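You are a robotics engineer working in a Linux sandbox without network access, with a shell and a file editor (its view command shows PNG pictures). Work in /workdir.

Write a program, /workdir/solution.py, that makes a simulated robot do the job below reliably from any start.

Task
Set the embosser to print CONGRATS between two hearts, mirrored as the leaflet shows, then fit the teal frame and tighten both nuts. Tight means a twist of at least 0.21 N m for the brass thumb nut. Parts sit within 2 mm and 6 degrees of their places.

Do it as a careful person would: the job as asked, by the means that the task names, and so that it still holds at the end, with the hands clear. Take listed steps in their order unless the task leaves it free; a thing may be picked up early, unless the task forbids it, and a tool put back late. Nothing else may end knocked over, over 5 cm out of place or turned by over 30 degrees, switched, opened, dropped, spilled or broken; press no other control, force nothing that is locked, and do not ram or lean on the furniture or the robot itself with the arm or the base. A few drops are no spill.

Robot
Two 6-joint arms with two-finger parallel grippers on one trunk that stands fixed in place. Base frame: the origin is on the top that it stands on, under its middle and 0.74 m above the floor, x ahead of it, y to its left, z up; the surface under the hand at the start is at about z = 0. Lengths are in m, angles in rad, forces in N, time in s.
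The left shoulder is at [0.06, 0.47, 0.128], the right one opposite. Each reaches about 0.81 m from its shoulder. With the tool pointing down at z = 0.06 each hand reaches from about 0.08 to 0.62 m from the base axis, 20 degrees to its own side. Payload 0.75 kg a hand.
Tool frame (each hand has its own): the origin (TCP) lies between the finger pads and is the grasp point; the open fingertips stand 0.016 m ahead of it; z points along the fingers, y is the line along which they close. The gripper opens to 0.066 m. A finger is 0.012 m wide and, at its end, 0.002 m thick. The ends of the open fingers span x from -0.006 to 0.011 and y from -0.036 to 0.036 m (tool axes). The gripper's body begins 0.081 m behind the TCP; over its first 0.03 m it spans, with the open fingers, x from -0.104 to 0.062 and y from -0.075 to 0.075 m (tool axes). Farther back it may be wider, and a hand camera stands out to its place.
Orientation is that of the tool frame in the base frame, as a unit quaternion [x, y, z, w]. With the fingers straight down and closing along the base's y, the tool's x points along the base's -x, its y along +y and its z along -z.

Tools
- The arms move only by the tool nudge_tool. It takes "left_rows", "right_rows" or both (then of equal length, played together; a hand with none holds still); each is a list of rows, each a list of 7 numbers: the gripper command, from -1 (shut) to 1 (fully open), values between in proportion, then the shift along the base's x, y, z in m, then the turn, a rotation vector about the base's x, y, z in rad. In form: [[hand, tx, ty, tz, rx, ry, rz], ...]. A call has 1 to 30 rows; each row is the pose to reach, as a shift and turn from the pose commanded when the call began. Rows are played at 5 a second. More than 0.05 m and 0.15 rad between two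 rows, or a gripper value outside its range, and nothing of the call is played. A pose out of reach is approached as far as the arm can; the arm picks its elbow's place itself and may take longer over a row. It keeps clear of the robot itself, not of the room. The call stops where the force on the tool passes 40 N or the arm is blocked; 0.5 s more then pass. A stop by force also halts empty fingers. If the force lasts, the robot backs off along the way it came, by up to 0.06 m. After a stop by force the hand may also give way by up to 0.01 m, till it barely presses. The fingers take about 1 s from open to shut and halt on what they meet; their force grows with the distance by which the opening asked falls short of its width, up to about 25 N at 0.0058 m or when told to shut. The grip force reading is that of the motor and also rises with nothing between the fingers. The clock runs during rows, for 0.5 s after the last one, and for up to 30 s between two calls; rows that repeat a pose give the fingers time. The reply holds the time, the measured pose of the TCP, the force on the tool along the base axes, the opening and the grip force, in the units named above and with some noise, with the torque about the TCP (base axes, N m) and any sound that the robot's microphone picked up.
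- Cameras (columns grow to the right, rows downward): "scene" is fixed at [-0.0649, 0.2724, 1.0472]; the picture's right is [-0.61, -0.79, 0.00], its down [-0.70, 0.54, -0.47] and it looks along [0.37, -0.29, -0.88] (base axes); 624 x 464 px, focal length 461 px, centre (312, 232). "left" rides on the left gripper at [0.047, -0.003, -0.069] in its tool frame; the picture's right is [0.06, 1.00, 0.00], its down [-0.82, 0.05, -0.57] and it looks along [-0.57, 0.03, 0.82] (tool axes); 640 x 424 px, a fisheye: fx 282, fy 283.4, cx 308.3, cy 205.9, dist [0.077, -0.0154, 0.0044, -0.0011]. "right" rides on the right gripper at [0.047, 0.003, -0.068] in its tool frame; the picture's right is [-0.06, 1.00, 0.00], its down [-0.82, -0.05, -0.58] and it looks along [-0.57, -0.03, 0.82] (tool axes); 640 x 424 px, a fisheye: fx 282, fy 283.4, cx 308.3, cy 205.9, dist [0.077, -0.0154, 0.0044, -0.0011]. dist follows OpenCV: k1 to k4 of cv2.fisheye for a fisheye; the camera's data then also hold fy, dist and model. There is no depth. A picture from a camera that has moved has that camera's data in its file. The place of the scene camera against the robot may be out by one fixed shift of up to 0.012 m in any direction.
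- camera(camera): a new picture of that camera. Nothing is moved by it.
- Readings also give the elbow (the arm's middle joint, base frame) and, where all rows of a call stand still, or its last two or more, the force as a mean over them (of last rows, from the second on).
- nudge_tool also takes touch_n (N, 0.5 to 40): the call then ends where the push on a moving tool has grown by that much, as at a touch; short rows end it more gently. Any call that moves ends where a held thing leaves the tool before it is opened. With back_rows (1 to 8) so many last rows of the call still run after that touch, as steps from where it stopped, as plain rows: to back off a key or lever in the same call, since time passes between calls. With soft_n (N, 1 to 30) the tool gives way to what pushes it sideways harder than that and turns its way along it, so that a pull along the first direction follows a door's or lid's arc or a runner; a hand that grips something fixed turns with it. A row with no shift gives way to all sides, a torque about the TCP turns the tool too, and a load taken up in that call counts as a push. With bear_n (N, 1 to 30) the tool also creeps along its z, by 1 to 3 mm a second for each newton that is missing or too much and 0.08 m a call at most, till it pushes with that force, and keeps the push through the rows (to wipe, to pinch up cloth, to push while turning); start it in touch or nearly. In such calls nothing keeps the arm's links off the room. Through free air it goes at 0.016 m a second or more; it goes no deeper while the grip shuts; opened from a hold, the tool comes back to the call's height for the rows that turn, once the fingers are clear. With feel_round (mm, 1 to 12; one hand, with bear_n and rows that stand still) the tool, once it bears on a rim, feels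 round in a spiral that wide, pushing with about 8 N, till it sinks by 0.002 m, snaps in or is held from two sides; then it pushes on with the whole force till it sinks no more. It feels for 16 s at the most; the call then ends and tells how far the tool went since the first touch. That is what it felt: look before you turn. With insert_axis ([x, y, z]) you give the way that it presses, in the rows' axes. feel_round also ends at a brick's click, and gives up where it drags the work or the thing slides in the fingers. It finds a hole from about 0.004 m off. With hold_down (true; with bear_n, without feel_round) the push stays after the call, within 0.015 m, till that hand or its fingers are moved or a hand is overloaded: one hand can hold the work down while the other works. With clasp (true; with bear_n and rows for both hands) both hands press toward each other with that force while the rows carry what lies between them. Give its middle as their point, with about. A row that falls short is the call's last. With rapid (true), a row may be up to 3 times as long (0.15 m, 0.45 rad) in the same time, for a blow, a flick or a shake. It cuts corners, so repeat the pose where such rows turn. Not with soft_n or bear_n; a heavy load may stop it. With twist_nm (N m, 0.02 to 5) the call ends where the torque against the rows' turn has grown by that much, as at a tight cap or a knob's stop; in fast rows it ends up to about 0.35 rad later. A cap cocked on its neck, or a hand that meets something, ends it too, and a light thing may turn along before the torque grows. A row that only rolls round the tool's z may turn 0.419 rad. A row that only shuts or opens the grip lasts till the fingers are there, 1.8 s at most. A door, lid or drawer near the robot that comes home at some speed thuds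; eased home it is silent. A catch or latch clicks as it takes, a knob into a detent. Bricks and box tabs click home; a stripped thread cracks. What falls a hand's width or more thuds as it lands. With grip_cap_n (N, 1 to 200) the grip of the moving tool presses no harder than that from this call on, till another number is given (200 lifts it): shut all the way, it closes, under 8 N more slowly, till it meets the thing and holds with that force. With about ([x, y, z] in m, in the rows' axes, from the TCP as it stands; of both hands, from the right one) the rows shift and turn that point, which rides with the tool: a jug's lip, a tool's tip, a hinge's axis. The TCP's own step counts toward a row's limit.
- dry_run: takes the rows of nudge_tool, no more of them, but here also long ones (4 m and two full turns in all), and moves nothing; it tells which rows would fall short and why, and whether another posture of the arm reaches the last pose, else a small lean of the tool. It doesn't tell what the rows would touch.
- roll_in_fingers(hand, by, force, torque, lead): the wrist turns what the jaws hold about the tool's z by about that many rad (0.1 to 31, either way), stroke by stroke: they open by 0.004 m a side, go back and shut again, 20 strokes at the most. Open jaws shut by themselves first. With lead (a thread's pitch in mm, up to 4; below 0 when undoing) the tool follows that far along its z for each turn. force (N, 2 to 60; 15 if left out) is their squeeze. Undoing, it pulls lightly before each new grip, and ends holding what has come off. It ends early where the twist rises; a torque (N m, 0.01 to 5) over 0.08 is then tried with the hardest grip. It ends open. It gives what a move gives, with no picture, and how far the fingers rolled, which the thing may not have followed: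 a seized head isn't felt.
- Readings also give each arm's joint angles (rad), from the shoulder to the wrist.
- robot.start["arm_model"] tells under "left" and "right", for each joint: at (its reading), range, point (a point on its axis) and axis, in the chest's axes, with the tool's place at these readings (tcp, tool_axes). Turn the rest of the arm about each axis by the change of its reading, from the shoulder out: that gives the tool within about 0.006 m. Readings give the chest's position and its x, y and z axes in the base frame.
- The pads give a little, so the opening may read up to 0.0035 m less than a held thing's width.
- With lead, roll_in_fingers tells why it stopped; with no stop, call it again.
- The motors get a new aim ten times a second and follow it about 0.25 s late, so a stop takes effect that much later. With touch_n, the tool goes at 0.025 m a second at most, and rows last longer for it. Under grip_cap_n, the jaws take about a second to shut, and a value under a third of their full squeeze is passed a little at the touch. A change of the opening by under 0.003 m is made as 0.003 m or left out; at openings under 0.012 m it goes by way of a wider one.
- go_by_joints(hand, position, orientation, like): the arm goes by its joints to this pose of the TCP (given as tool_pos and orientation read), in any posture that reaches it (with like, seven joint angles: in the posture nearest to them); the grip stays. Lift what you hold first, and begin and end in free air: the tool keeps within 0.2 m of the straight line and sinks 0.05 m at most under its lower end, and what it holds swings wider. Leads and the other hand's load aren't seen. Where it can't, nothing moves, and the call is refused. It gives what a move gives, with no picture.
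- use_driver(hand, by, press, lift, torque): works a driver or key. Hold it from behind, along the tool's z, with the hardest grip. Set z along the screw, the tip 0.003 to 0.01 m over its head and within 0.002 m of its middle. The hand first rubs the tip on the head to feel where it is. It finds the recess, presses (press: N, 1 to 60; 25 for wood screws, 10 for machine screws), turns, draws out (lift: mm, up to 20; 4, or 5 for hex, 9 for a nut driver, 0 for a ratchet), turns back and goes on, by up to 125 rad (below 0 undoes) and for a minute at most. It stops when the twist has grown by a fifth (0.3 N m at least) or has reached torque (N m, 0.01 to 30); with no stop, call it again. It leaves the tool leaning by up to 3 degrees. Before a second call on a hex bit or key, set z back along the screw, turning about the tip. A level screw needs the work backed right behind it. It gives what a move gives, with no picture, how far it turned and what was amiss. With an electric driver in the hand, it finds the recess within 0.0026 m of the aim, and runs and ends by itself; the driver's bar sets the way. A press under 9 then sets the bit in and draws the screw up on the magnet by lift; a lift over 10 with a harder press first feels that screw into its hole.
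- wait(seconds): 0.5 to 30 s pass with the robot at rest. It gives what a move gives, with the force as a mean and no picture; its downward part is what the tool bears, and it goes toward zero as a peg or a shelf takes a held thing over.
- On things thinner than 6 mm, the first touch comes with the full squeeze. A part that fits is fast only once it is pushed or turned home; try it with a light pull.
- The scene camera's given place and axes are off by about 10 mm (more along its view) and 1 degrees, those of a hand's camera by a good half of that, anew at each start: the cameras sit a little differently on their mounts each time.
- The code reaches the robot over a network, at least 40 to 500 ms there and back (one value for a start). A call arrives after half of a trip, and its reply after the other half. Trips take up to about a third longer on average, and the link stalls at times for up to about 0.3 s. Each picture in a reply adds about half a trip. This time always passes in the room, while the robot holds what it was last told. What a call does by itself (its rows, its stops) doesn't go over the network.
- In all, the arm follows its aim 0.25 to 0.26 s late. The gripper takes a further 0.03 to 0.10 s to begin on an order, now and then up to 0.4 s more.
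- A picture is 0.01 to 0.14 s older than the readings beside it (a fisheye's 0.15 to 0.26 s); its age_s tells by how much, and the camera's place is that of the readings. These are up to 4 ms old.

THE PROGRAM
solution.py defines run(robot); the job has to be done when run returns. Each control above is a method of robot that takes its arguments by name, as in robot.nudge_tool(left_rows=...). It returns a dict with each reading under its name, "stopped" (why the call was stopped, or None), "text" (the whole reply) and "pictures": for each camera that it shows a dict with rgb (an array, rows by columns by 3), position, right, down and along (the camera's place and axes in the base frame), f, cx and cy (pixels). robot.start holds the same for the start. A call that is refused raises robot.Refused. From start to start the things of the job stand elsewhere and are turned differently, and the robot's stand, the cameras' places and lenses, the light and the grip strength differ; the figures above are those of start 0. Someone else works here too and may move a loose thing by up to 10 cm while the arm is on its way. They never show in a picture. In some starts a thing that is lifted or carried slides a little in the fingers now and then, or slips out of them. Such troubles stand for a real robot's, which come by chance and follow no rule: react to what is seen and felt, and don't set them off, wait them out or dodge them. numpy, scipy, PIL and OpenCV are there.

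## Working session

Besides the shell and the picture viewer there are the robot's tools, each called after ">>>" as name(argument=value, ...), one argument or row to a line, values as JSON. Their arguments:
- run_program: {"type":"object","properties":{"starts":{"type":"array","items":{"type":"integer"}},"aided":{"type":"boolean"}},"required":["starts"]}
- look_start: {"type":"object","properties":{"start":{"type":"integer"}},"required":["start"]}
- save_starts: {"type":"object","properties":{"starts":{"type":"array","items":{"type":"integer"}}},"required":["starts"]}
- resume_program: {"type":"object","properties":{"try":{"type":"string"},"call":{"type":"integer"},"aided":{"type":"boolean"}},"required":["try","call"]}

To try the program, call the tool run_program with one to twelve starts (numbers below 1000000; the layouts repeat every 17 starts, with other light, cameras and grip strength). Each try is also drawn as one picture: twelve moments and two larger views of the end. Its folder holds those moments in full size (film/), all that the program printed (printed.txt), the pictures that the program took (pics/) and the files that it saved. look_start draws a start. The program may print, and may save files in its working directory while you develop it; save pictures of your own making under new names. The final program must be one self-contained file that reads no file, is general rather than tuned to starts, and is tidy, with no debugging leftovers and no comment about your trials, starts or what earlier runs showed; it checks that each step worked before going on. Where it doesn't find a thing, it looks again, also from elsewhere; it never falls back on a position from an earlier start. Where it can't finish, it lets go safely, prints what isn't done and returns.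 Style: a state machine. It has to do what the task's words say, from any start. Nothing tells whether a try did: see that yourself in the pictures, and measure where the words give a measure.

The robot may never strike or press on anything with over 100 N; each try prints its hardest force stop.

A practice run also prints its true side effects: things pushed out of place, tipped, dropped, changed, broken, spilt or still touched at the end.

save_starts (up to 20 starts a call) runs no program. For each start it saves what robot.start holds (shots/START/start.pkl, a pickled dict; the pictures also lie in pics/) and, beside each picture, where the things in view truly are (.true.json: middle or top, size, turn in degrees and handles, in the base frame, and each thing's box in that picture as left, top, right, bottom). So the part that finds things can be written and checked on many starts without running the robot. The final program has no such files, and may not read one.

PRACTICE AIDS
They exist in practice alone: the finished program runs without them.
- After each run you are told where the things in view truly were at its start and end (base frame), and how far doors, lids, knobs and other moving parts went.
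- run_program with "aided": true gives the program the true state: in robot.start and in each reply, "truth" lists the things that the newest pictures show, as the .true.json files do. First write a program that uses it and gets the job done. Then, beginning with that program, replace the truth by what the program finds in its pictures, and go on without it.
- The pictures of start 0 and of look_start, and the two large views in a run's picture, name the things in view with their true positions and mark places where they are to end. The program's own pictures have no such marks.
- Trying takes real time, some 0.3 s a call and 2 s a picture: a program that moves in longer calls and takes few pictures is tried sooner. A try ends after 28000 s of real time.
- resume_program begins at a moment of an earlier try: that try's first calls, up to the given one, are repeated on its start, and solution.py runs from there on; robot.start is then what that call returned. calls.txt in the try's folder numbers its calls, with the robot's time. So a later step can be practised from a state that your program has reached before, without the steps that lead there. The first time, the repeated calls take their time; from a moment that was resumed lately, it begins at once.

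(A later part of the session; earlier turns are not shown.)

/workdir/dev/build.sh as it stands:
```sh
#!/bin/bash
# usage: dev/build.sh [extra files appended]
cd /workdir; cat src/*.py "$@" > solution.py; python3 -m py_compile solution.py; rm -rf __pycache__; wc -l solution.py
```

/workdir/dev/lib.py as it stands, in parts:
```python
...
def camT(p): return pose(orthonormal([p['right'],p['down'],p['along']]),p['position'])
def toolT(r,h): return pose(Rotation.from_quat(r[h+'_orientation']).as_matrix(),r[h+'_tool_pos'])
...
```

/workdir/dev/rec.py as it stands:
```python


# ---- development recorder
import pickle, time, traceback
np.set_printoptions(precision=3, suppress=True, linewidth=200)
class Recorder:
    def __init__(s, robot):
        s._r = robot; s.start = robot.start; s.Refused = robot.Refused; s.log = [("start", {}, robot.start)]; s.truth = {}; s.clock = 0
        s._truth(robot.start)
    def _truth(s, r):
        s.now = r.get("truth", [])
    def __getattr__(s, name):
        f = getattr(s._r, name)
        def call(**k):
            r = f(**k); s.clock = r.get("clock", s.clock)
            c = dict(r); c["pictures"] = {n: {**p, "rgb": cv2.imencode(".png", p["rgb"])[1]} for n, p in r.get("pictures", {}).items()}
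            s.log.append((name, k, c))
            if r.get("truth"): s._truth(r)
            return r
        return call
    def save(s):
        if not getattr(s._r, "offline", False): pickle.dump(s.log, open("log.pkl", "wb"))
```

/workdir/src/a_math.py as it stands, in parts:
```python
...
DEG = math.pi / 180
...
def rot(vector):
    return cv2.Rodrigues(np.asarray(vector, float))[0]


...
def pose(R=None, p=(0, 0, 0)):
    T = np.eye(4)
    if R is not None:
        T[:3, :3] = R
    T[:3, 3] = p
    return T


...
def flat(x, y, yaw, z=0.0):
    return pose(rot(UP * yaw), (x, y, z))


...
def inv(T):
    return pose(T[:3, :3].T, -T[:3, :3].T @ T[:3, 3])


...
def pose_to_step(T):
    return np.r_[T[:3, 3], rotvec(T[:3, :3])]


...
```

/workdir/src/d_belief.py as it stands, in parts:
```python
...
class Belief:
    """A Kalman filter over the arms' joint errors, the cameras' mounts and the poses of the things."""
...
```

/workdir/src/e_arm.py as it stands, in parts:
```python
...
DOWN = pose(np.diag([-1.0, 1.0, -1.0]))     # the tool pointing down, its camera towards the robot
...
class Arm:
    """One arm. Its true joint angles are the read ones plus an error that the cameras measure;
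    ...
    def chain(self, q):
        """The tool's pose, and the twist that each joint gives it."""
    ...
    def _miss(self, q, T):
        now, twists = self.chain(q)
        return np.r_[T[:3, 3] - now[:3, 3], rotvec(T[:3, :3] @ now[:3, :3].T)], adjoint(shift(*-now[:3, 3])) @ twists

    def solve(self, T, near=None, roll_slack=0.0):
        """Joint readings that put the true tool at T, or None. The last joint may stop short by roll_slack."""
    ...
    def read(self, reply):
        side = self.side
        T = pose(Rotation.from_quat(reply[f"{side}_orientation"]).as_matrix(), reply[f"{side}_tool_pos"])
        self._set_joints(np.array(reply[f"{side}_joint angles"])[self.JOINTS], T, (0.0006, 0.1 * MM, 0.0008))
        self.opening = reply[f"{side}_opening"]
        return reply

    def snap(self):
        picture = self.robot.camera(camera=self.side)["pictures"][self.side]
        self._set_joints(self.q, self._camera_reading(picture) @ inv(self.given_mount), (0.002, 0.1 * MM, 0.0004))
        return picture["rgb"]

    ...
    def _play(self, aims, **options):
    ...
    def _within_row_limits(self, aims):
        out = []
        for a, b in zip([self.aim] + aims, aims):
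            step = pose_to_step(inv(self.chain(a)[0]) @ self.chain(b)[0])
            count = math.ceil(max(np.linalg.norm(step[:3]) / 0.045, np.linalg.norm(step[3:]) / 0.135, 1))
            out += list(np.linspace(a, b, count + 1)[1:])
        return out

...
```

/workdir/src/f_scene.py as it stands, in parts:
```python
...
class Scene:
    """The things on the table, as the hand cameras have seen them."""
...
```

```bash
cd /workdir && tail -c +5000 runs/005_start2/printed.txt | head -40; cat dev/lib.py dev/maps.py
```

```text
  2.     6.036]
4 0 miss [ 1.644 -0.159  0.825] [ 2.961 -3.653 -3.22 ] [ 4.496 10.323  6.117  2.     2.     5.948]
4 1 miss [ 0.75  -0.098  0.779] [ 1.094 -2.669  5.52 ] [ 4.585 10.323  6.261  2.     2.136  4.332]
5 0 miss [-0.99   0.005  1.719] [-1.399  0.684 -1.891] [ 5.145 11.214  6.126  2.13   2.     3.676]
5 1 miss [ 0.323 -0.058  0.521] [-0.67  -0.512 -3.058] [ 5.105 11.191  6.126  2.13   2.448  4.331]
6 0 miss [-1.447 -0.706  0.013] [ 3.492  4.674 -2.618] [ 5.431 11.713  7.214  2.     2.736  4.224]
6 1 miss [-0.198  0.255  0.593] [-3.339 -0.324  3.416] [ 5.173 11.636  6.843  2.     2.16   4.383]
   frame (51, 1.0)   rail (171, 0.99)  t 0.2 EATC♥G♥RPOnSNn [ 0.268  0.113 -0.663  2.089 -2.336 -0.562]
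   picture moved it by [-0.986 -0.998  0.368  1.624  0.094 -0.368]
7 0 miss [ 1.656  1.684 -0.32 ] [ 0.716 -5.177  3.339] [ 5.514 11.636  6.085  2.629  2.     4.233]
7 1 miss [ 1.094  0.176 -0.48 ] [ 2.234  1.746 -2.552] [ 5.137 12.572  7.194  2.226  2.     4.407]
8 0 miss [-1.833  0.537 -1.082] [-3.427  0.228 -2.204] [ 4.165 12.511  6.433  2.     2.     3.378]
8 1 miss [-0.883 -0.798 -0.633] [-1.39   4.95  -1.795] [ 3.986 12.511  6.994  2.     2.     3.383]
9 0 miss [ 1.172  0.847 -0.019] [ 1.112 -2.773  3.908] [ 3.976 12.877  7.808  2.     2.     3.972]
9 1 miss [-0.273  0.265  0.4  ] [-1.586  0.227  4.642] [ 3.976 12.908  8.052  2.208  2.     4.367]
10 0 miss [-0.76   0.383 -1.526] [ 4.672 -1.381 -1.933] [ 3.976 13.491  7.076  2.     2.     4.171]
10 1 miss [-0.708 -0.315 -1.928] [-4.375  4.28   0.596] [ 3.976 12.85   7.237  2.     2.     4.209]
11 0 miss [-0.519  0.266 -0.703] [-1.893  1.463  0.208] [ 4.224 12.643  7.2    2.     2.     4.294]
11 1 miss [1.957 0.111 1.478] [ 3.677 -5.362 -0.654] [ 3.925 12.426  7.2    2.     2.     4.131]
12 0 miss [0.159 1.471 0.892] [ 0.116 -2.848  3.12 ] [ 3.152 12.619  8.297  2.311  2.     4.054]
12 1 miss [-0.221  0.845  0.043] [ 2.75  -3.207  0.949] [ 3.495 12.444  7.973  2.338  2.     4.054]
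   frame (52, 1.0)   rail (167, 0.98)  t 0.2 EATC♥G♥RPOnSNn [ 0.271  0.098 -0.639  2.079 -2.348 -0.558]
   picture moved it by [-1.067 -1.001  0.034  1.412  0.215  1.485]
13 0 miss [ 0.326 -0.108  0.42 ] [ 1.511 -3.674 -2.771] [ 3.483 12.953  8.516  2.     2.     4.609]
13 1 miss [-0.122 -0.828  0.704] [ 1.358  1.931 -3.601] [ 3.483 13.323  8.771  2.     2.     4.699]
14 0 miss [ 0.171 -1.506 -0.567] [-0.301  4.244 -0.919] [ 4.298 13.335  9.006  2.384  2.     5.578]
14 1 miss [-0.037 -0.079 -0.828] [-2.008 -2.315 -0.972] [ 4.127 13.335  9.225  2.     2.     5.076]
15 0 miss [ 0.476 -0.053  0.957] [ 2.573 -0.989  0.092] [ 4.215 13.011  9.176  2.     2.009  5.182]
15 1 miss [-0.494 -0.684  0.23 ] [-2.339  4.027  0.465] [ 4.284 13.003  9.419  2.215  2.009  5.326]
16 0 miss [-1.128 -0.113 -0.924] [-4.167  6.097 -1.124] [ 4.436 12.662  9.541  2.288  3.046  5.673]
16 1 miss [-0.143 -0.59  -1.086] [-3.222 -1.771  4.341] [ 4.555 12.687  9.139  2.     2.695  5.326]
17 0 miss [-0.214  0.721  0.622] [ 1.039 -3.889 -3.089] [ 4.101 12.456  9.06   2.462  2.485  4.112]
17 1 miss [0.084 0.311 0.856] [ 3.983  0.622 -3.185] [ 3.885 12.786  8.927  2.     2.536  4.31 ]
18 0 miss [-0.047 -0.237 -0.543] [ 0.905  2.898 -0.772] [ 4.168 12.786  8.985  2.635  2.499  4.31 ]
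18 1 miss [0.501 0.34  0.864] [0.518 0.15  0.948] [ 4.228 12.949  8.985  2.715  2.499  4.62 ]
   frame (52, 1.0)   rail (168, 0.98)  t 0.2 EATC♥G♥RPOnSNn [ 0.268  0.088 -0.624  2.081 -2.351 -0.563]
   picture moved it by [-0.938 -1.136  0.267  2.632 -1.125  0.311]
19 0 miss [2.292 0.443 0.644] [ 1.845 -5.348  0.518] [ 3.867 12.447  8.985  2.363  2.228  4.339]
19 1 miss [-0.864  0.643  0.804] [-1.948  0.66   3.398] [ 3.369 12.371  9.444  2.626  2.     4.419]
20 0 miss [0.437 0.495 0.325] [-1.803  0.73   3.551] [ 3.369 12.767 10.243  2.76   2.938  4.803]
import glob,os,json,pickle,sys
exec(''.join(open(f).read() for f in sorted(glob.glob('/workdir/src/*.py'))))
np.set_printoptions(precision=3,suppress=True,linewidth=190)
_L={}
def lens_of(p):
    k=(p['f'],p['cx'],p['cy'])
    if k not in _L: _L[k]=Lens(p)
    return _L[k]
def camT(p): return pose(orthonormal([p['right'],p['down'],p['along']]),p['position'])
def toolT(r,h): return pose(Rotation.from_quat(r[h+'_orientation']).as_matrix(),r[h+'_tool_pos'])
def loadpic(f):
    d=json.load(open(f[:-4]+'.json')); d['rgb']=cv2.imread(f)[:,:,::-1].copy(); return d
def big(rgb,sc): return cv2.resize(np.ascontiguousarray(rgb[:,:,::-1]),None,fx=sc,fy=sc,interpolation=cv2.INTER_CUBIC)
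def dots(im,uv,col,sc,r=1):
    for u in np.atleast_2d(uv):
        if np.all(np.abs(u)<5000): cv2.circle(im,tuple(np.round(((u+.5)*sc-.5)*16).astype(int).tolist()),r*16,col,-1,cv2.LINE_AA,4)
def drawfit(im,lens,fit,sc):
    if fit is None: return
    uv=lens.project(apply(fit.T,fit.rows[:,:3])); dots(im,uv[fit.error<1],(0,255,0),sc); dots(im,uv[fit.error>=1],(0,0,255),sc)
def sheet(ims,cols,name):
    ims=list(ims); H=max(i.shape[0] for i in ims); W=max(i.shape[1] for i in ims)
    ims=[np.pad(i,((0,H-i.shape[0]),(0,W-i.shape[1]),(0,0))) for i in ims]
    while len(ims)%cols: ims.append(np.zeros_like(ims[0]))
    cv2.imwrite(name,np.vstack([np.hstack(ims[k:k+cols]) for k in range(0,len(ims),cols)]))
def label(im,t,y=15,col=(0,255,255)): cv2.putText(im,str(t),(4,y),0,.5,col,1,cv2.LINE_AA); return im
def nominal_mount(h):
    return pose(Rotation.from_euler('xyz',[-35.08,0,86.55 if h=='left' else 93.45],True).as_matrix(),[.0471,-.0026 if h=='left' else .0026,-.0684])
exec(open('/workdir/dev/lib.py').read())
def things(s):
    out=[]
    for f in sorted(glob.glob(f'/workdir/shots/{s}/pics/*.true.json')):
        for t in json.load(open(f))['things']:
            if not any(u['name']==t['name'] and np.linalg.norm(np.subtract(u.get('centre',u.get('top')),t.get('centre',t.get('top'))))<.01 for u in out): out.append(t)
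    return out
if __name__=='__main__':
  ims=[]; names={}
  for s in range(17):
    im=np.full((380,600,3),255,np.uint8); P=lambda p:(int(300-p[1]*420),int(350-p[0]*420))
    for y in(.47,-.47): cv2.circle(im,P((.06,y)),int(.595*420),(200,200,200),1); cv2.circle(im,P((.06,y)),int(.06*420),(0,0,0),1)
    cv2.circle(im,P((0,0)),10,(0,0,0),1)
    for t in things(s):
        c=t.get('centre',t.get('top')); sz=t['size']; T=flat(c[0],c[1],t.get('yaw',0)*DEG)
        pts=apply(T,[(a*sz[0]/2,b*sz[1]/2,0) for a,b in((1,1),(1,-1),(-1,-1),(-1,1))]); n=t['name']
        col=(0,0,200) if 'tile' in n else (0,160,220) if 'thumb' in n else (0,0,0) if sz[2]>.06 else (150,150,0)
        cv2.polylines(im,[np.array([P(p) for p in pts])],True,col,1,cv2.LINE_AA)
        if 'tile' in n: cv2.putText(im,n[7].upper() if 'letter' in n else 'h',(P(c)[0]+6,P(c)[1]),0,.35,col,1)
        elif sz[2]>.06: cv2.putText(im,f'{n[:14]} {sz[2]}',(P(c)[0]-40,P(c)[1]),0,.35,col,1)
        names.setdefault(n,[]).append((s,np.round(c,3).tolist(),sz,t.get('yaw')))
    ims.append(label(im,s,col=(0,0,0)))
  sheet(ims[:9],3,'dev/a.png'); sheet(ims[9:],3,'dev/b.png')
  for n,v in names.items():
    if 'tile' not in n and 'thumb' not in n: print(n,len(v),v[0][2],[(a[0],a[1][:2],a[3]) for a in v] if v[0][2][2]>.06 or 'frame' in n else '')
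```

```bash
cd /workdir && sed -i 's/if not getattr(s._r, "offline", False):/if getattr(s._r, "offline", False) is not True:/' dev/rec.py && cat > dev/t_fric.py <<'E'

def run(robot):
    robot = Recorder(robot)
    try:
        scene = Scene(robot); R, L = scene.arms
        rng = np.random.default_rng(1)
        def go(q, n, hold):
            a = R.aim.copy(); s = np.linspace(0, 1, n + 1)[1:]
            if n > 3: s = (1 - np.cos(s * np.pi)) / 2
            aims = R._within_row_limits([a + (q - a) * x for x in s]); aims += aims[-1:] * hold
            R._play(aims)
        for base in [(.33, -.15, .15, -90), (.3, -.35, .15, 20)]:
            q0 = R.solve(flat(base[0], base[1], base[3] * DEG, base[2]) @ DOWN); go(q0, 20, 2); R.snap()
            for amp, n, hold, cnt in [(.1, 8, 2, 10), (.1, 16, 2, 6), (.03, 4, 2, 14), (.03, 1, 2, 10), (.015, 2, 2, 14)]:
                for k in range(cnt):
                    go(q0 + rng.uniform(-1, 1, 6) * amp, n, hold)
                    if k % 3 == 0: R._play([R.aim] * 3)
                R.snap()
            for sgn in (1, -1):
                for k in range(22): go(R.aim + sgn * .0025, 1, 1)
    except Exception: traceback.print_exc(file=__import__("sys").stdout)
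    finally: robot.save()
E
dev/build.sh dev/rec.py dev/t_fric.py
```

```text
1227 solution.py
```

>>> run_program(
  starts=[2,5],
)

```text
start 2: the program ran to its end; ended at 365 s after 250 calls; force stops 0; side effects: none; picture: runs/006_start2/film.png
truly, at the start (base frame, m): embosser rail middle [0.401, -0.161, 0.021], turned -99.0 degrees; heart tile middle [0.242, 0.044, 0.013], turned 11.0 degrees; letter c tile middle [0.24, -0.204, 0.013], turned 9.0 degrees; letter o tile middle [0.504, -0.404, 0.013], turned -119.0 degrees; letter n tile middle [0.56, 0.083, 0.013], turned -43.0 degrees; letter g tile middle [0.217, -0.058, 0.013], turned 122.0 degrees; letter r tile middle [0.414, -0.444, 0.013], turned -101.0 degrees; letter a tile middle [0.306, -0.225, 0.013], turned -9.0 degrees; letter t tile middle [0.38, -0.38, 0.013], turned -116.0 degrees; letter s tile middle [0.463, 0.088, 0.013], turned 12.0 degrees; heart tile middle [0.331, -0.462, 0.013], turned 115.0 degrees; clamp frame middle [0.493, -0.195, 0.005], turned -90.0 degrees; brass thumb nut middle [0.505, 0.053, 0.009], turned -86.0 degrees; brass thumb nut middle [0.516, -0.474, 0.009], turned 28.0 degrees; spacer sleeve middle [0.479, 0.184, 0.066], turned -90.0 degrees; brass bush middle [0.417, 0.184, 0.027], turned -90.0 degrees
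truly, at the end (base frame, m): embosser rail middle [0.401, -0.161, 0.021], turned -99.0 degrees; heart tile middle [0.242, 0.044, 0.013], turned 11.0 degrees; letter c tile middle [0.24, -0.204, 0.013], turned 9.0 degrees; letter o tile middle [0.504, -0.404, 0.013], turned -119.0 degrees; letter n tile middle [0.56, 0.083, 0.013], turned -43.0 degrees; letter g tile middle [0.217, -0.058, 0.013], turned 122.0 degrees; letter r tile middle [0.414, -0.444, 0.013], turned -101.0 degrees; letter a tile middle [0.306, -0.225, 0.013], turned -9.0 degrees; letter t tile middle [0.38, -0.38, 0.013], turned -116.0 degrees; letter s tile middle [0.463, 0.088, 0.013], turned 12.0 degrees; heart tile middle [0.331, -0.462, 0.013], turned 115.0 degrees; clamp frame middle [0.493, -0.195, 0.005], turned -90.0 degrees; brass thumb nut middle [0.505, 0.053, 0.009], turned -86.0 degrees; brass thumb nut middle [0.516, -0.474, 0.009], turned 28.0 degrees; letter e tile middle [0.288, -0.315, 0.013], turned -86.0 degrees; letter p tile middle [0.443, -0.4, 0.013], turned -97.0 degrees

start 5: the program ran to its end; ended at 369 s after 250 calls; force stops 0; side effects: none; picture: runs/006_start5/film.png
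truly, at the start (base frame, m): embosser rail middle [0.344, -0.213, 0.021], turned 92.0 degrees; heart tile middle [0.138, -0.164, 0.013], turned -142.0 degrees; letter c tile middle [0.303, -0.426, 0.013], turned 82.0 degrees; letter o tile middle [0.25, -0.557, 0.013], turned -41.0 degrees; letter n tile middle [0.253, -0.168, 0.013], turned -50.0 degrees; letter g tile middle [0.226, 0.041, 0.013], turned -110.0 degrees; letter r tile middle [0.198, -0.265, 0.013], turned -140.0 degrees; letter a tile middle [0.277, -0.089, 0.013], turned 146.0 degrees; letter t tile middle [0.32, -0.502, 0.013], turned -87.0 degrees; letter s tile middle [0.153, -0.106, 0.013], turned 108.0 degrees; heart tile middle [0.34, -0.002, 0.013], turned 93.0 degrees; clamp frame middle [0.455, -0.178, 0.005], turned -91.0 degrees; brass thumb nut middle [0.491, 0.113, 0.009], turned -20.0 degrees; brass thumb nut middle [0.467, -0.391, 0.009], turned 103.0 degrees; idle roller middle [0.429, 0.604, 0.061], turned -90.0 degrees; hand wheel middle [0.453, 0.425, 0.014], turned 90.0 degrees
truly, at the end (base frame, m): embosser rail middle [0.344, -0.213, 0.021], turned 92.0 degrees; heart tile middle [0.138, -0.164, 0.013], turned -142.0 degrees; letter c tile middle [0.303, -0.426, 0.013], turned 82.0 degrees; letter o tile middle [0.25, -0.557, 0.013], turned -41.0 degrees; letter n tile middle [0.253, -0.168, 0.013], turned -50.0 degrees; letter g tile middle [0.226, 0.041, 0.013], turned -110.0 degrees; letter r tile middle [0.198, -0.265, 0.013], turned -140.0 degrees; letter a tile middle [0.277, -0.089, 0.013], turned 146.0 degrees; letter t tile middle [0.32, -0.502, 0.013], turned -87.0 degrees; letter s tile middle [0.153, -0.106, 0.013], turned 108.0 degrees; heart tile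 middle [0.34, -0.002, 0.013], turned 93.0 degrees; clamp frame middle [0.455, -0.178, 0.005], turned -91.0 degrees; brass thumb nut middle [0.491, 0.113, 0.009], turned -20.0 degrees; brass thumb nut middle [0.467, -0.391, 0.009], turned 103.0 degrees; letter e tile middle [0.238, -0.315, 0.013], turned -86.0 degrees; letter p tile middle [0.393, -0.4, 0.013], turned -97.0 degrees
```

```bash
cd /workdir && cat runs/006_start2/printed.txt; python3 -c "import matplotlib; print(matplotlib.__version__)"; cat > dev/fric2.py <<'E'
exec(open('/workdir/dev/lib.py').read())
class Fake: pass
def load(run):
    log=pickle.load(open(f'runs/{run}/log.pkl','rb')); r=Fake(); r.start=log[0][2]
    A=Arm(r,'right',Belief()); st=r.start
    print('home vs read',pose_to_step(inv(A.home_pose)@toolT(st,'right'))*1e3)
    cmd=A.home_pose.copy(); aim=A.home.copy(); out=[]
    for n,k,rep in log[1:]:
        if n=='nudge_tool':
            aims=[]
            for row in k['right_rows']:
                T=pose(rot(row[4:])@cmd[:3,:3],cmd[:3,3]+row[1:4])
                for _ in range(4): m,J=A._miss(aim,T); aim=aim+np.linalg.solve(J,m)
                aims.append(aim)
            cmd=T; q=np.array(rep['right_joint angles'])[Arm.JOINTS]
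            out.append(dict(aims=np.array(aims),q=q,T=toolT(rep,'right'),model=A.chain(q)[0],rep=rep))
        else:
            C=camT(rep['pictures']['right']); print('mount by read',pose_to_step(inv(A.given_mount)@inv(out[-1]['T'])@C)*1e3,'model vs read',pose_to_step(inv(out[-1]['model'])@out[-1]['T'])*1e3)
    return A,out
if __name__=='__main__':
  for run in ('006_start2','006_start5'):
    A,out=load(run)
    if run.endswith('2'):
      for a,b in zip(out,out[1:125]): print(len(b['aims']),'daim',((b['aims'][-1]-a['aims'][-1])*1e3).round().astype(int),'lag',((b['aims'][-1]-b['q'])*1e3).round().astype(int),'dq',((b['q']-a['q'])*1e3).round().astype(int))
E
python3 dev/fric2.py
```

```text
home vs read [-0.103 -0.212 -0.298  1.098 -0.497 -0.139]
mount by read [-1.144  0.559  0.689  1.829 -0.516 -0.84 ] model vs read [-0.088  0.05  -0.604  0.489 -0.094  0.713]
mount by read [-0.972  0.477  0.776  0.742 -1.87  -0.384] model vs read [-0.194 -0.05  -0.19  -0.357  1.299 -1.16 ]
mount by read [-1.223  0.597 -0.034 -0.37  -0.637 -0.882] model vs read [-0.321  0.199  0.22  -0.36   0.559  1.926]
mount by read [-1.151  0.363  0.732  0.525 -1.866 -0.52 ] model vs read [-0.257  0.383 -0.444 -1.546  0.401 -0.34 ]
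mount by read [-1.259  0.232  0.59   0.669 -0.141 -0.554] model vs read [-0.819  0.032 -0.315  1.055 -0.406 -0.026]
mount by read [-1.35   0.461  0.303  2.063 -0.68  -2.47 ] model vs read [-0.309 -0.543 -0.087  0.544 -1.627  0.244]
mount by read [ 0.463 -0.058  0.331 -0.907  0.709  0.419] model vs read [-0.037  0.17  -0.318  0.727 -0.149  0.127]
mount by read [ 0.593 -0.029  0.153 -1.359 -0.325  0.461] model vs read [ 0.092 -0.16  -0.14   0.618  0.74  -1.765]
mount by read [ 0.465  0.244  0.444  0.246  0.217 -2.106] model vs read [ 0.307 -0.113 -0.302 -0.468 -0.942  2.04 ]
mount by read [ 0.512  0.039  0.182 -1.491 -0.696 -0.369] model vs read [ 0.227 -0.054  0.053 -1.263  1.611  1.312]
mount by read [ 0.55   0.164  0.446 -1.128 -1.659 -0.11 ] model vs read [ 0.179  0.093 -0.083 -0.339  0.392 -0.575]
mount by read [ 0.69   0.123  0.207 -0.693 -0.894  0.764] model vs read [ 0.485 -0.205  0.218 -0.178  1.78  -1.193]
10 daim [  2  90 -71  90 -38 -15] lag [ -4   0  -6  24 -21 -15] dq [  3  85 -49  83 -40   0]
3 daim [0 0 0 0 0 0] lag [ -4  -2  -5  24 -21 -15] dq [ 0  2 -1  0  0  0]
10 daim [  63 -108   81 -184   88   23] lag [ -2 -19   7  11 -13  -4] dq [  61  -92   69 -171   80   12]
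10 daim [-100   76  -49   85 -124  -27] lag [-16  -2 -10  24 -20 -17] dq [ -85   59  -33   72 -117  -14]
10 daim [ -25 -105   89  -35   70  116] lag [-12 -20   6  18 -12  -3] dq [-30 -87  74 -28  63 101]
3 daim [0 0 0 0 0 0] lag [-12 -20   6  18 -12  -3] dq [0 0 0 0 0 0]
10 daim [152  92 -42  -1 -65  -2] lag [ -8   2  -9  19 -17 -11] dq [148  71 -27  -2 -60   6]
10 daim [ -89 -122   16  100   90  -11] lag [-14 -21   7  25 -22 -15] dq [-83 -99   0  94  95  -7]
10 daim [ -95   83  -33 -143    6  -13] lag [-13   0  -8  16 -17 -13] dq [ -96   61  -17 -134    1  -14]
3 daim [0 0 0 0 0 0] lag [-13   0  -6  16 -17 -13] dq [ 0  0 -2  0  0  0]
10 daim [111 -54  76  89 -26 -20] lag [ -6 -18   7  19 -17 -15] dq [103 -35  63  86 -26 -18]
10 daim [-89 112 -31  56 -64  10] lag [-16  -1  -8  25 -20 -12] dq [-79  94 -17  50 -61   6]
10 daim [   9 -148   34   15  137  -66] lag [ -5 -19   7  21 -11 -22] dq [  -2 -129   20   19  128  -56]
3 daim [0 0 0 0 0 0] lag [ -5 -19   7  21 -11 -22] dq [0 0 0 0 0 0]
18 daim [ 17 -15 -42 -28  -8 -38] lag [ -6 -22  -4  18 -19 -20] dq [ 18 -12 -31 -26   0 -40]
3 daim [0 0 0 0 0 0] lag [ -6 -22  -4  18 -19 -20] dq [0 0 0 0 0 0]
18 daim [ -12  126   32   49 -137   40] lag [-13   3   2  23 -11  -9] dq [  -5  101   26   44 -145   29]
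18 daim [ 136  -43  -43 -188  105   87] lag [ -4 -21 -10  17 -15  -7] dq [ 127  -19  -31 -182  108   86]
18 daim [ -14   93   14   44   19 -141] lag [-13   2   4  16 -12 -16] dq [  -5   70    0   46   16 -133]
3 daim [0 0 0 0 0 0] lag [-13   2   2  16 -12 -16] dq [0 0 2 0 0 0]
18 daim [   1 -165   33  -16  -79   21] lag [-10 -21   9  15 -20  -7] dq [  -2 -142   26  -16  -70   12]
18 daim [-28  23 -86 -32 -23  21] lag [-15  -2  -9  19 -20  -5] dq [-23   4 -68 -35 -23  19]
6 daim [-62  72  14 112  57  12] lag [-16  -2   9  26 -19 -11] dq [-61  73  -4 105  56  18]
3 daim [0 0 0 0 0 0] lag [-16  -2   9  24 -19 -11] dq [0 0 0 2 0 0]
6 daim [ 46   0  26 -23  -7 -14] lag [ -5  -1   9  17 -17 -16] dq [ 35  -2  25 -16  -9  -9]
6 daim [  8 -23 -33 -16 -17  34] lag [ -3 -21 -11  13 -15  -3] dq [  5  -3 -13 -12 -19  21]
6 daim [-18  -7   7  21  24 -18] lag [-13 -19  -3  20 -17 -15] dq [-7 -9 -1 14 26 -7]
3 daim [0 0 0 0 0 0] lag [-13 -17  -3  20 -17 -15] dq [ 0 -2  0  0  0  0]
6 daim [ -7  43  21  -3 -13  -5] lag [-13   1   6  16 -15 -17] dq [ -7  25  12   0 -15  -3]
6 daim [-29 -38 -27  -3  -8  13] lag [-13 -19  -9  15 -19  -5] dq [-29 -18 -11  -2  -4   1]
6 daim [52 34 30 27 17 20] lag [ -3   1   7  19 -16  -5] dq [42 14 14 23 14 20]
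3 daim [0 0 0 0 0 0] lag [ -3   1   7  19 -16  -5] dq [0 0 0 0 0 0]
6 daim [-17 -16 -43 -16 -23 -47] lag [-13 -17  -8  19 -20 -17] dq [ -7   2 -28 -16 -19 -35]
6 daim [-11  17  13  17  19   1] lag [-15   0   5  26 -13 -12] dq [-9  0  0 10 12 -4]
6 daim [ 28 -23   0   5 -24  35] lag [ -6 -20   3  18 -20  -7] dq [ 19  -3   2  12 -17  30]
3 daim [0 0 0 0 0 0] lag [ -6 -20   3  18 -20  -7] dq [0 0 0 0 0 0]
6 daim [-47  -1  -4   0  16  14] lag [-11 -21   2  18 -18  -9] dq [-42   0  -2   0  14  16]
6 daim [ 26  18  17 -32   0  -2] lag [ -6  -3   6  19 -16 -12] dq [ 21   0  13 -33  -2   1]
6 daim [-25  18  14   3  15 -34] lag [-12   1   5  16 -13 -17] dq [-19  14  15   6  12 -28]
3 daim [0 0 0 0 0 0] lag [-12   1   3  16 -13 -17] dq [0 0 2 0 0 0]
6 daim [ 11 -29 -44   8  20  -6] lag [ -3 -24  -6  19 -19 -13] dq [  2  -4 -35   5  26 -10]
3 daim [ 22  -4  12  25 -57   1] lag [ -3 -23   5  20 -15 -12] dq [ 22  -5   0  24 -61   0]
3 daim [0 0 0 0 0 0] lag [ -3 -23   5  20 -15 -12] dq [0 0 0 0 0 0]
3 daim [ 15 -11  38 -18  47  20] lag [ -4 -22   9  17 -15  -9] dq [ 16 -12  35 -15  47  17]
3 daim [-38  30 -49 -10 -26  -9] lag [-13   0  -6  18 -20 -18] dq [-30   8 -35 -11 -21   0]
3 daim [-14 -32  32  -4  25   8] lag [-10 -25  15  17 -18 -11] dq [-17  -7  11  -2  23   0]
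3 daim [0 0 0 0 0 0] lag [-10 -25  14  17 -18 -11] dq [0 0 1 0 0 0]
3 daim [ 44  31   2  -6  -1 -21] lag [ -8  -4  13  19 -20 -18] dq [ 42   9   4  -8   2 -14]
3 daim [-47  14  -4  29 -15  22] lag [-11  -4  11  19 -18  -7] dq [-44  14  -2  29 -18  11]
3 daim [ -2 -47   8 -12 -22  20] lag [-13 -27  15  17 -25  -6] dq [  0 -23   4 -10 -15  19]
3 daim [0 0 0 0 0 0] lag [-13 -27  14  17 -25  -6] dq [0 0 1 0 0 0]
3 daim [  7  19 -32   9   7 -49] lag [ -6  -8  -4  17 -16 -17] dq [  0   0 -14   9  -2 -38]
3 daim [ -7 -20   3 -11  10  49] lag [-13 -23  -1  17 -15  -4] dq [  0  -5   0 -11  10  36]
4 daim [ 54  37  29  18  29 -56] lag [ -9   2   7  19 -12 -24] dq [ 51  12  21  16  26 -36]
3 daim [0 0 0 0 0 0] lag [ -9   0   7  19 -12 -24] dq [0 2 0 0 0 0]
4 daim [-39 -22 -22 -18 -34  22] lag [-11 -22  -8  13 -20  -3] dq [-37   0  -7 -12 -26   1]
3 daim [0 0 0 0 0 0] lag [-11 -22  -7  13 -20  -3] dq [ 0  0 -1  0  0  0]
4 daim [ 5 -8 19  2 10 -7] lag [ -6 -20   7  17 -13 -12] dq [  0 -10   5  -2   4   2]
4 daim [  4  18 -18  -8 -18   1] lag [ -6  -2  -4  16 -24 -11] dq [ 5  0 -7 -7 -7  0]
4 daim [-6 -8  9 15  9 -2] lag [-15 -10   6  22 -17 -14] dq [2 0 0 9 2 2]
3 daim [0 0 0 0 0 0] lag [-15 -10   4  22 -17 -14] dq [0 0 2 0 0 0]
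4 daim [ 18 -11 -11   2  13   9] lag [ -7 -21  -3  21 -19 -12] dq [11  0 -4  3 15  7]
4 daim [-21  10   7  -3 -10  -8] lag [-17 -11   4  21 -19 -18] dq [-11   0   0  -2 -10  -2]
4 daim [ 24   7  -7 -23   1   0] lag [ -4  -4  -1  12 -19 -14] dq [ 11   0  -2 -14   2  -3]
3 daim [0 0 0 0 0 0] lag [ -4  -4  -1  12 -19 -14] dq [0 0 0 0 0 0]
4 daim [-9  0 -3 21 10 25] lag [-13  -4  -3  22 -13  -5] dq [ 0  0  0 11  3 15]
4 daim [  1   2   4 -24 -22   1] lag [-12  -3   1  17 -22 -12] dq [  0   1   0 -19 -12   9]
4 daim [ -1   8   6  22   0 -24] lag [-13   1   6  20 -18 -19] dq [  0   4   0  19  -4 -17]
3 daim [0 0 0 0 0 0] lag [-13  -1   6  20 -18 -19] dq [0 2 0 0 0 0]
4 daim [-11 -12   6  -8  11  12] lag [-17 -13   6  17 -14  -8] dq [-7  0  6 -5  6  1]
4 daim [ 21  -3   8 -13  -1   0] lag [ -8 -14   5  17 -20 -14] dq [ 12  -2  10 -13   5   6]
4 daim [-10  -6 -13  27   8   1] lag [-19 -18  -8  24 -14 -13] dq [ 0 -2  0 20  2  0]
3 daim [0 0 0 0 0 0] lag [-17 -18  -6  24 -15 -13] dq [-2  0 -2  0  1  0]
4 daim [-17  -6  -6 -24  10 -17] lag [-14 -21  -7  18 -17 -24] dq [-19  -3  -5 -18  12  -7]
2 daim [2 2 3 3 2 2] lag [-12 -16  -4  20  -9 -19] dq [ 0 -2  0  0 -5 -2]
2 daim [2 2 3 2 2 2] lag [ -9 -14  -2  18 -12 -17] dq [0 0 0 5 5 0]
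2 daim [3 3 2 2 2 3] lag [ -7 -11   1  18 -18 -12] dq [ 0  0  0  2  9 -2]
2 daim [2 3 2 2 2 2] lag [ -6  -9   3  19 -18 -10] dq [2 0 0 2 2 0]
2 daim [3 2 2 2 3 3] lag [ -5  -6   6  19 -17  -7] dq [1 0 0 2 2 0]
2 daim [3 2 3 3 3 2] lag [ -8  -4   8  22 -18  -9] dq [6 0 0 0 3 4]
2 daim [2 3 2 2 2 2] lag [ -7  -1   4  17 -15  -7] dq [1 0 7 7 0 1]
2 daim [3 2 3 3 2 3] lag [ -4   1   2  19 -13  -5] dq [0 0 4 1 0 0]
2 daim [2 3 2 2 3 2] lag [ -8   4   5  21 -15  -6] dq [6 0 0 0 5 4]
2 daim [3 2 2 3 2 2] lag [ -5  -1   7  18 -17  -6] dq [0 7 0 6 4 2]
2 daim [2 3 3 2 2 2] lag [-6  2  2 20 -9 -4] dq [ 3  0  8  0 -5  1]
2 daim [2 2 2 3 3 2] lag [ -7   2   4  23 -12  -6] dq [4 2 0 0 5 4]
2 daim [3 3 3 3 2 3] lag [ -6   2   7  19 -12 -10] dq [1 3 0 6 3 7]
2 daim [2 3 2 3 2 2] lag [ -9   2   2  22 -10 -10] dq [6 2 7 0 0 2]
2 daim [3 3 2 2 3 3] lag [ -8   3   5  24 -11  -8] dq [1 2 0 0 4 1]
2 daim [2 2 3 2 2 2] lag [ -5   4   3  18 -12 -12] dq [0 1 4 9 3 6]
2 daim [3 3 3 3 2 3] lag [ -9   3   4  20 -11 -12] dq [6 4 2 0 2 3]
2 daim [2 3 2 2 3 2] lag [ -6   3   3  18 -13 -10] dq [0 2 3 5 4 0]
2 daim [3 2 3 2 2 2] lag [ -7   3   4  20 -11  -9] dq [3 3 2 0 1 2]
2 daim [3 3 3 3 2 3] lag [-8  3  3 23 -9 -9] dq [4 2 3 0 0 2]
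2 daim [2 2 3 2 2 2] lag [ -6   1   6  19 -13  -6] dq [0 5 0 6 7 0]
2 daim [2 3 2 2 3 2] lag [ -8   1   4  22 -15  -9] dq [5 2 4 0 4 5]
2 daim [-2 -2 -2 -2 -3 -2] lag [-11  -3   2  19 -13 -11] dq [ 0  2  0  0 -4  0]
2 daim [-2 -2 -3 -2 -2 -2] lag [ -9  -6  -1  19 -18 -12] dq [-4  0  0 -2  2 -2]
2 daim [-3 -2 -2 -3 -3 -2] lag [-12  -8  -3  18 -17 -14] dq [ 0  0  0 -2 -3  0]
2 daim [-3 -3 -3 -2 -2 -2] lag [-14 -11  -6  18 -16 -17] dq [ 0  0  0 -2 -4  0]
2 daim [-2 -3 -2 -2 -3 -2] lag [-16 -13  -6  16 -16 -19] dq [-1  0 -2 -1 -2  0]
2 daim [-3 -3 -2 -3 -2 -2] lag [-14 -16  -9  16 -14 -19] dq [-4  0  0 -2 -5 -3]
2 daim [-2 -2 -3 -2 -2 -2] lag [-15 -18  -8  13 -16 -21] dq [-2  0 -3  0  0  0]
2 daim [-3 -2 -2 -3 -3 -3] lag [-17 -21  -5  18 -19 -24] dq [ 0  0 -6 -7  0  0]
2 daim [-2 -3 -2 -3 -2 -2] lag [-13 -19  -7  15 -14 -20] dq [-7 -4  0  0 -7 -6]
2 daim [-3 -3 -2 -3 -2 -2] lag [-14 -20  -9  15 -17 -13] dq [ -1  -2  -1  -2   0 -10]
2 daim [-2 -3 -2 -3 -3 -2] lag [-15 -17  -9  19 -12 -15] dq [-2 -5 -2 -7 -7  0]
2 daim [-2 -2 -3 -2 -2 -2] lag [-15 -20  -8  17 -17 -16] dq [-2  0 -4  0  2 -2]
2 daim [-3 -2 -3 -3 -3 -2] lag [-15 -22  -5  14 -21 -16] dq [-3  0 -5  0  2 -2]
2 daim [-2 -3 -3 -2 -2 -2] lag [-17 -20  -8  19 -15 -19] dq [ 0 -5  0 -7 -9  0]
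2 daim [-3 -2 -2 -3 -3 -3] lag [-16 -22  -5  16 -19 -20] dq [-4  0 -5  0  2 -1]
2 daim [-2 -2 -3 -2 -2 -2] lag [-16 -18  -8  19 -15 -21] dq [-2 -7  0 -5 -7 -2]
2 daim [-2 -2 -2 -3 -3 -2] lag [-14 -20  -8  16 -17 -19] dq [-5  0 -2  0  0 -4]
2 daim [-3 -3 -3 -2 -2 -2] lag [-16 -19  -4  19 -16 -21] dq [ 0 -4 -7 -5 -4 -1]
2 daim [-3 -3 -2 -3 -3 -3] lag [-14 -21   1  16 -22 -19] dq [-5  0 -7  0  4 -4]
2 daim [-2 -3 -2 -2 -2 -2] lag [-16 -23   0  19 -18 -22] dq [ 0 -1 -2 -5 -7  0]
2 daim [-2 -2 -3 -2 -3 -2] lag [-14 -25  -2  15 -18 -21] dq [-5  0  0  1 -2 -3]
2 daim [-2 -2 -3 -3 -2 -2] lag [-16 -19  -4  18 -12 -18] dq [ 0 -9 -1 -5 -9 -6]
28 daim [ -393  -469   580    10  -101 -2311] lag [  4   4   0 -10  -5   6] dq [ -414  -492   576    38  -108 -2335]
10 daim [-27 -88  28 -91 -86 -84] lag [  9   3   0 -16  -7  11] dq [-31 -88  28 -85 -84 -89]
3 daim [0 0 0 0 0 0] lag [  9   3   0 -16  -7  11] dq [0 0 0 0 0 0]
10 daim [-19 104  33  44  43 149] lag [  8  16   0 -11  -3  15] dq [-18  91  33  40  39 145]
10 daim [ 95 -90   0 113 -21 -40] lag [ 14   3  -5  -7 -11   6] dq [ 89 -77   5 108 -13 -31]
10 daim [-110   23  -62  -62   60  -17] lag [  9  15 -19 -16  -2  12] dq [-105   11  -49  -52   51  -23]
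home vs read [-0.061 -0.132  0.1    1.847  1.152 -0.537]
mount by read [-0.573  1.304  0.081  0.565  1.137  2.433] model vs read [ 0.06  -0.439  0.364  1.323  0.615 -0.624]
mount by read [-0.556  1.549  0.57   2.19   0.652  0.442] model vs read [-0.091  0.198 -0.074 -0.432 -0.261  2.438]
mount by read [-0.418  1.231  0.372  2.505  0.3    1.096] model vs read [-0.039 -0.359  0.521  0.402 -2.181  0.271]
mount by read [-0.623  0.895  0.624  1.483  0.874  2.058] model vs read [-0.521 -0.112 -0.032  1.691 -0.424  1.627]
mount by read [-0.848  1.089  0.582 -1.313  1.053  0.832] model vs read [ 0.118 -0.24   0.382  2.002  2.008  1.779]
mount by read [-0.434  1.354  0.755  0.18   0.153 -0.669] model vs read [ 0.135 -0.452  0.2   -0.977 -0.545 -0.09 ]
mount by read [ 0.017  0.269  0.052 -0.307  0.805  0.635] model vs read [ 0.312  0.408  0.455  0.48   1.984 -0.497]
mount by read [ 0.089  0.435 -0.201  1.013 -1.322 -1.454] model vs read [-0.051 -0.134  0.275 -1.472 -1.076  2.558]
mount by read [ 0.256  0.249 -0.078 -1.108  0.444  0.951] model vs read [-0.108  0.001  0.205  1.897  0.517 -0.263]
mount by read [ 0.248  0.42  -0.03   0.578 -0.136  0.524] model vs read [ 0.25   0.33   0.451  0.458  0.047 -0.26 ]
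mount by read [ 0.248  0.236 -0.197 -0.826 -0.866 -0.296] model vs read [ 0.476 -0.096  0.263  0.087  1.3    0.805]
mount by read [ 0.188 -0.033 -0.176 -1.132  0.317 -0.592] model vs read [0.217 0.035 0.541 0.118 2.846 0.896]Traceback (most recent call last):
  File "<string>", line 1, in <module>
    import matplotlib; print(matplotlib.__version__)
    ^^^^^^^^^^^^^^^^^
ModuleNotFoundError: No module named 'matplotlib'
```

```bash
cd /workdir && cat > dev/fric3.py <<'E'
exec(open('/workdir/dev/fric2.py').read().split("if __name__")[0])
import io,contextlib
for run in ('006_start2','006_start5'):
    with contextlib.redirect_stdout(io.StringIO()): A,out=load(run)
    q=np.array([o['q'] for o in out]); Q=2*np.pi/4096
    print(run,'grid test',[round(abs(np.exp(2j*np.pi*np.unique(q[:,i])/Q).mean()),2) for i in range(6)], 'start quat',A.robot.start['right_orientation'],A.robot.start['right_tool_pos'])
    rows=[];y=[];ji=[]
    for a,b in zip(out,out[1:]):
        dq=b['q']-a['q']; T,_=A.chain(b['q']); _,J=A._miss(b['q'],T); Ji=np.linalg.inv(J)
        if len(b['aims'])<5: continue
        for i in range(6):
            if abs(dq[i])>.008:
                h=np.zeros(18); h[:3]=Ji[i,:3]; h[3:6]=Ji[i,3:]@T[:3,:3]; h[6+i]=J[2,i]; h[12+i]=np.sign(dq[i])
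                rows.append(h); y.append(b['aims'][-1][i]-b['q'][i]); ji.append(i)
    H=np.array(rows);y=np.array(y);ji=np.array(ji)
    x=np.linalg.solve(H.T@H/.002**2+np.diag(1/np.r_[[.01]*3,[.03]*3,[.03]*6,[.02]*6]**2),H.T@y/.002**2)
    print('c',x[:6]*1e3,'sag',x[6:12]*1e3,'play',x[12:]*1e3); r=y-H@x
    print('res',[round(r[ji==i].std()*1e3,2) for i in range(6)],[round(r[ji==i].mean()*1e3,2) for i in range(6)])
# older runs, wider postures
for s in (0,4,12):
  L=pickle.load(open(f'runs/004_start{s}/log.pkl','rb')); r=Fake(); r.start=L[0]['r']
  for hnd in ('right','left'):
    A=Arm(r,hnd,Belief()); rows=[];y=[];ji=[]; prev=A.home
    for e in L:
        if e['kind']!='move' or e['h']!=hnd: continue
        q=np.array(e['r'][hnd+'_joint angles'])[Arm.JOINTS]; dq=q-prev; prev=q; aim=q.copy()
        for _ in range(4): m,J=A._miss(aim,pose(e['R'],e['p'])); aim=aim+np.linalg.solve(J,m)
        T,_=A.chain(q); Ji=np.linalg.inv(J)
        if np.abs(aim-q).max()>.06: continue
        for i in range(6):
            if abs(dq[i])>.02:
                h=np.zeros(18); h[:3]=Ji[i,:3]; h[3:6]=Ji[i,3:]@T[:3,:3]; h[6+i]=J[2,i]; h[12+i]=np.sign(dq[i])
                rows.append(h); y.append(aim[i]-q[i]); ji.append(i)
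    if len(y)<30: continue
    H=np.array(rows);y=np.array(y);ji=np.array(ji)
    x=np.linalg.solve(H.T@H/.002**2+np.diag(1/np.r_[[.01]*3,[.03]*3,[.03]*6,[.02]*6]**2),H.T@y/.002**2)
    print(s,hnd,len(y),'c',x[:6]*1e3,'sag',x[6:12]*1e3,'play',x[12:]*1e3); rr=y-H@x
    print('   res',[round(float(rr[ji==i].std()*1e3),2) for i in range(6)], r.start[hnd+'_orientation'])
E
python3 dev/fric3.py
```

```text
006_start2 grid test [np.float64(0.01), np.float64(0.07), np.float64(0.03), np.float64(0.04), np.float64(0.06), np.float64(0.04)] start quat [-0.002, 1.0, -0.008, -0.006] [0.2687, -0.231, 0.3239]
c [ 0.867  0.51  -5.492 13.316 12.338 -0.121] sag [ 0.    37.988 37.198 -1.842 33.568 -0.004] play [3.761 7.974 7.699 2.656 1.62  5.401]
res [np.float64(1.8), np.float64(2.63), np.float64(2.25), np.float64(2.56), np.float64(2.77), np.float64(3.21)] [np.float64(0.14), np.float64(-0.0), np.float64(-0.01), np.float64(0.75), np.float64(0.06), np.float64(0.0)]
006_start5 grid test [np.float64(0.02), np.float64(0.07), np.float64(0.03), np.float64(0.07), np.float64(0.11), np.float64(0.05)] start quat [-0.003, 1.0, -0.004, -0.009] [0.3307, -0.3497, 0.2782]
c [ 0.711  0.176 -5.348  7.188 16.713  0.75 ] sag [ 0.    42.607 27.659 25.393  0.113  0.002] play [4.228 7.819 5.217 2.414 1.85  5.369]
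res [np.float64(2.02), np.float64(3.14), np.float64(3.89), np.float64(2.35), np.float64(3.39), np.float64(2.98)] [np.float64(0.52), np.float64(0.15), np.float64(-0.02), np.float64(-1.0), np.float64(0.04), np.float64(0.0)]
0 right 38 c [ 0.689  0.052 -4.746  2.164 17.898  0.507] sag [ 0.    40.689 22.119  0.     0.095 -0.   ] play [ 3.128 11.117  8.461  0.     1.453  4.27 ]
   res [3.71, 1.86, 2.6, nan, 3.38, 1.82] [-0.001, 1.0, -0.003, -0.009]
0 left 36 c [ 0.575  0.865 -5.409  0.19  17.807 -0.635] sag [ 0.    34.844 32.004 -0.     0.061  0.   ] play [ 4.956 10.328  4.918  2.133  1.66   6.733]
   res [0.87, 3.18, 1.62, 0.0, 3.62, 1.95] [0.004, 1.0, 0.001, -0.01]
4 right 39 c [-1.207 -0.487 -3.17   2.09  18.058  0.908] sag [ 0.    17.225 53.195  0.    -0.049  0.   ] play [3.899 5.665 6.271 0.    1.066 5.6  ]
   res [1.86, 2.13, 3.11, nan, 2.63, 2.41] [0.0, 1.0, -0.002, -0.008]
4 left 35 c [-1.223  2.289 -4.562 -2.285 15.537 -2.335] sag [ 0.    25.641 56.212 -0.     0.009 -0.   ] play [ 3.715 11.007  5.807  0.696  0.737  5.025]
   res [1.86, 2.2, 2.81, 0.0, 1.59, 2.06] [-0.001, 1.0, 0.0, -0.01]
12 right 36 c [ 1.731  0.975 -6.512  5.063 15.501 -2.7  ] sag [ 0.    59.016  2.516  0.    -0.009 -0.   ] play [ 4.721 10.764  9.351  0.    -0.893  8.557]
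   res [1.07, 2.21, 2.73, nan, 2.74, 0.58] [0.004, 1.0, -0.003, -0.01]
12 left 37 c [  1.397  -1.239 -12.815 -23.733  10.634   0.915] sag [ 0.    44.065 22.662  0.001 -0.038 -0.   ] play [ 4.57  10.53   7.605 -4.532  0.353  2.998]
   res [1.39, 1.49, 2.96, 0.0, 2.3, 2.77] [0.004, 1.0, 0.01, -0.006]
numpy/_core/_methods.py:222: RuntimeWarning: Degrees of freedom <= 0 for slice
  ret = _var(a, axis=axis, dtype=dtype, out=out, ddof=ddof,
numpy/_core/_methods.py:180: RuntimeWarning: invalid value encountered in divide
  arrmean = um.true_divide(arrmean, div, out=arrmean,
numpy/_core/_methods.py:214: RuntimeWarning: invalid value encountered in scalar divide
  ret = ret.dtype.type(ret / rcount)
```

```bash
cd /workdir && cat > dev/t_fric.py <<'E'

def run(robot):
    robot = Recorder(robot)
    try:
        scene = Scene(robot); R, L = scene.arms
        rng = np.random.default_rng(1)
        def go(q, n, hold):
            a = R.aim.copy(); s = np.linspace(0, 1, n + 1)[1:]
            if n > 3: s = (1 - np.cos(s * np.pi)) / 2
            aims = R._within_row_limits([a + (q - a) * x for x in s]); aims += aims[-1:] * hold
            R._play(aims)
        q0 = R.solve(flat(.33, -.15, -90 * DEG, .12) @ DOWN); go(q0 - .04, 20, 2); go(q0, 6, 2)
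        q0 = q0 - [.004, .009, .007, .002, .002, .005]; go(q0, 1, 1); R.snap()
        for amp, n, hold, cnt in [(.008, 1, 1, 20), (.008, 4, 1, 20), (.02, 4, 1, 12)]:
            for k in range(cnt):
                go(q0 + rng.uniform(-1, 1, 6) * amp * [0, 0, 0, 1, 1, 1], n, hold)
            R.snap()
        for k in range(16): go(q0 + [0, (-1) ** k * rng.uniform(.012, .022), 0, 0, 0, 0], 4, 1)
        for k in range(16): go(q0 + [(-1) ** k * rng.uniform(.005, .012), 0, 0, 0, 0, 0], 4, 1)
        for sgn in (1, -1):
            for k in range(16): go(R.aim + sgn * .0015 * np.array([0, 0, 0, 1, 1, 1]), 1, 0)
    except Exception: traceback.print_exc(file=__import__("sys").stdout)
    finally: robot.save()
E
dev/build.sh dev/rec.py dev/t_fric.py
```

```text
1228 solution.py
```

>>> run_program(
  starts=[2],
)

```text
start 2: the program ran to its end; ended at 157 s after 123 calls; force stops 0; side effects: none; picture: runs/007_start2/film.png
truly, at the start (base frame, m): embosser rail middle [0.401, -0.161, 0.021], turned -99.0 degrees; heart tile middle [0.242, 0.044, 0.013], turned 11.0 degrees; letter c tile middle [0.24, -0.204, 0.013], turned 9.0 degrees; letter o tile middle [0.504, -0.404, 0.013], turned -119.0 degrees; letter n tile middle [0.56, 0.083, 0.013], turned -43.0 degrees; letter g tile middle [0.217, -0.058, 0.013], turned 122.0 degrees; letter r tile middle [0.414, -0.444, 0.013], turned -101.0 degrees; letter a tile middle [0.306, -0.225, 0.013], turned -9.0 degrees; letter t tile middle [0.38, -0.38, 0.013], turned -116.0 degrees; letter s tile middle [0.463, 0.088, 0.013], turned 12.0 degrees; heart tile middle [0.331, -0.462, 0.013], turned 115.0 degrees; clamp frame middle [0.493, -0.195, 0.005], turned -90.0 degrees; brass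 thumb nut middle [0.505, 0.053, 0.009], turned -86.0 degrees; brass thumb nut middle [0.516, -0.474, 0.009], turned 28.0 degrees; spacer sleeve middle [0.479, 0.184, 0.066], turned -90.0 degrees; brass bush middle [0.417, 0.184, 0.027], turned -90.0 degrees
truly, at the end (base frame, m): embosser rail middle [0.401, -0.161, 0.021], turned -99.0 degrees; heart tile middle [0.242, 0.044, 0.013], turned 11.0 degrees; letter c tile middle [0.24, -0.204, 0.013], turned 9.0 degrees; letter o tile middle [0.504, -0.404, 0.013], turned -119.0 degrees; letter n tile middle [0.56, 0.083, 0.013], turned -43.0 degrees; letter g tile middle [0.217, -0.058, 0.013], turned 122.0 degrees; letter r tile middle [0.414, -0.444, 0.013], turned -101.0 degrees; letter a tile middle [0.306, -0.225, 0.013], turned -9.0 degrees; letter t tile middle [0.38, -0.38, 0.013], turned -116.0 degrees; letter s tile middle [0.463, 0.088, 0.013], turned 12.0 degrees; heart tile middle [0.331, -0.462, 0.013], turned 115.0 degrees; clamp frame middle [0.493, -0.195, 0.005], turned -90.0 degrees; brass thumb nut middle [0.505, 0.053, 0.009], turned -86.0 degrees; brass thumb nut middle [0.516, -0.474, 0.009], turned 28.0 degrees; letter e tile middle [0.288, -0.315, 0.013], turned -86.0 degrees; spacer sleeve middle [0.479, 0.184, 0.066], turned -90.0 degrees
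```

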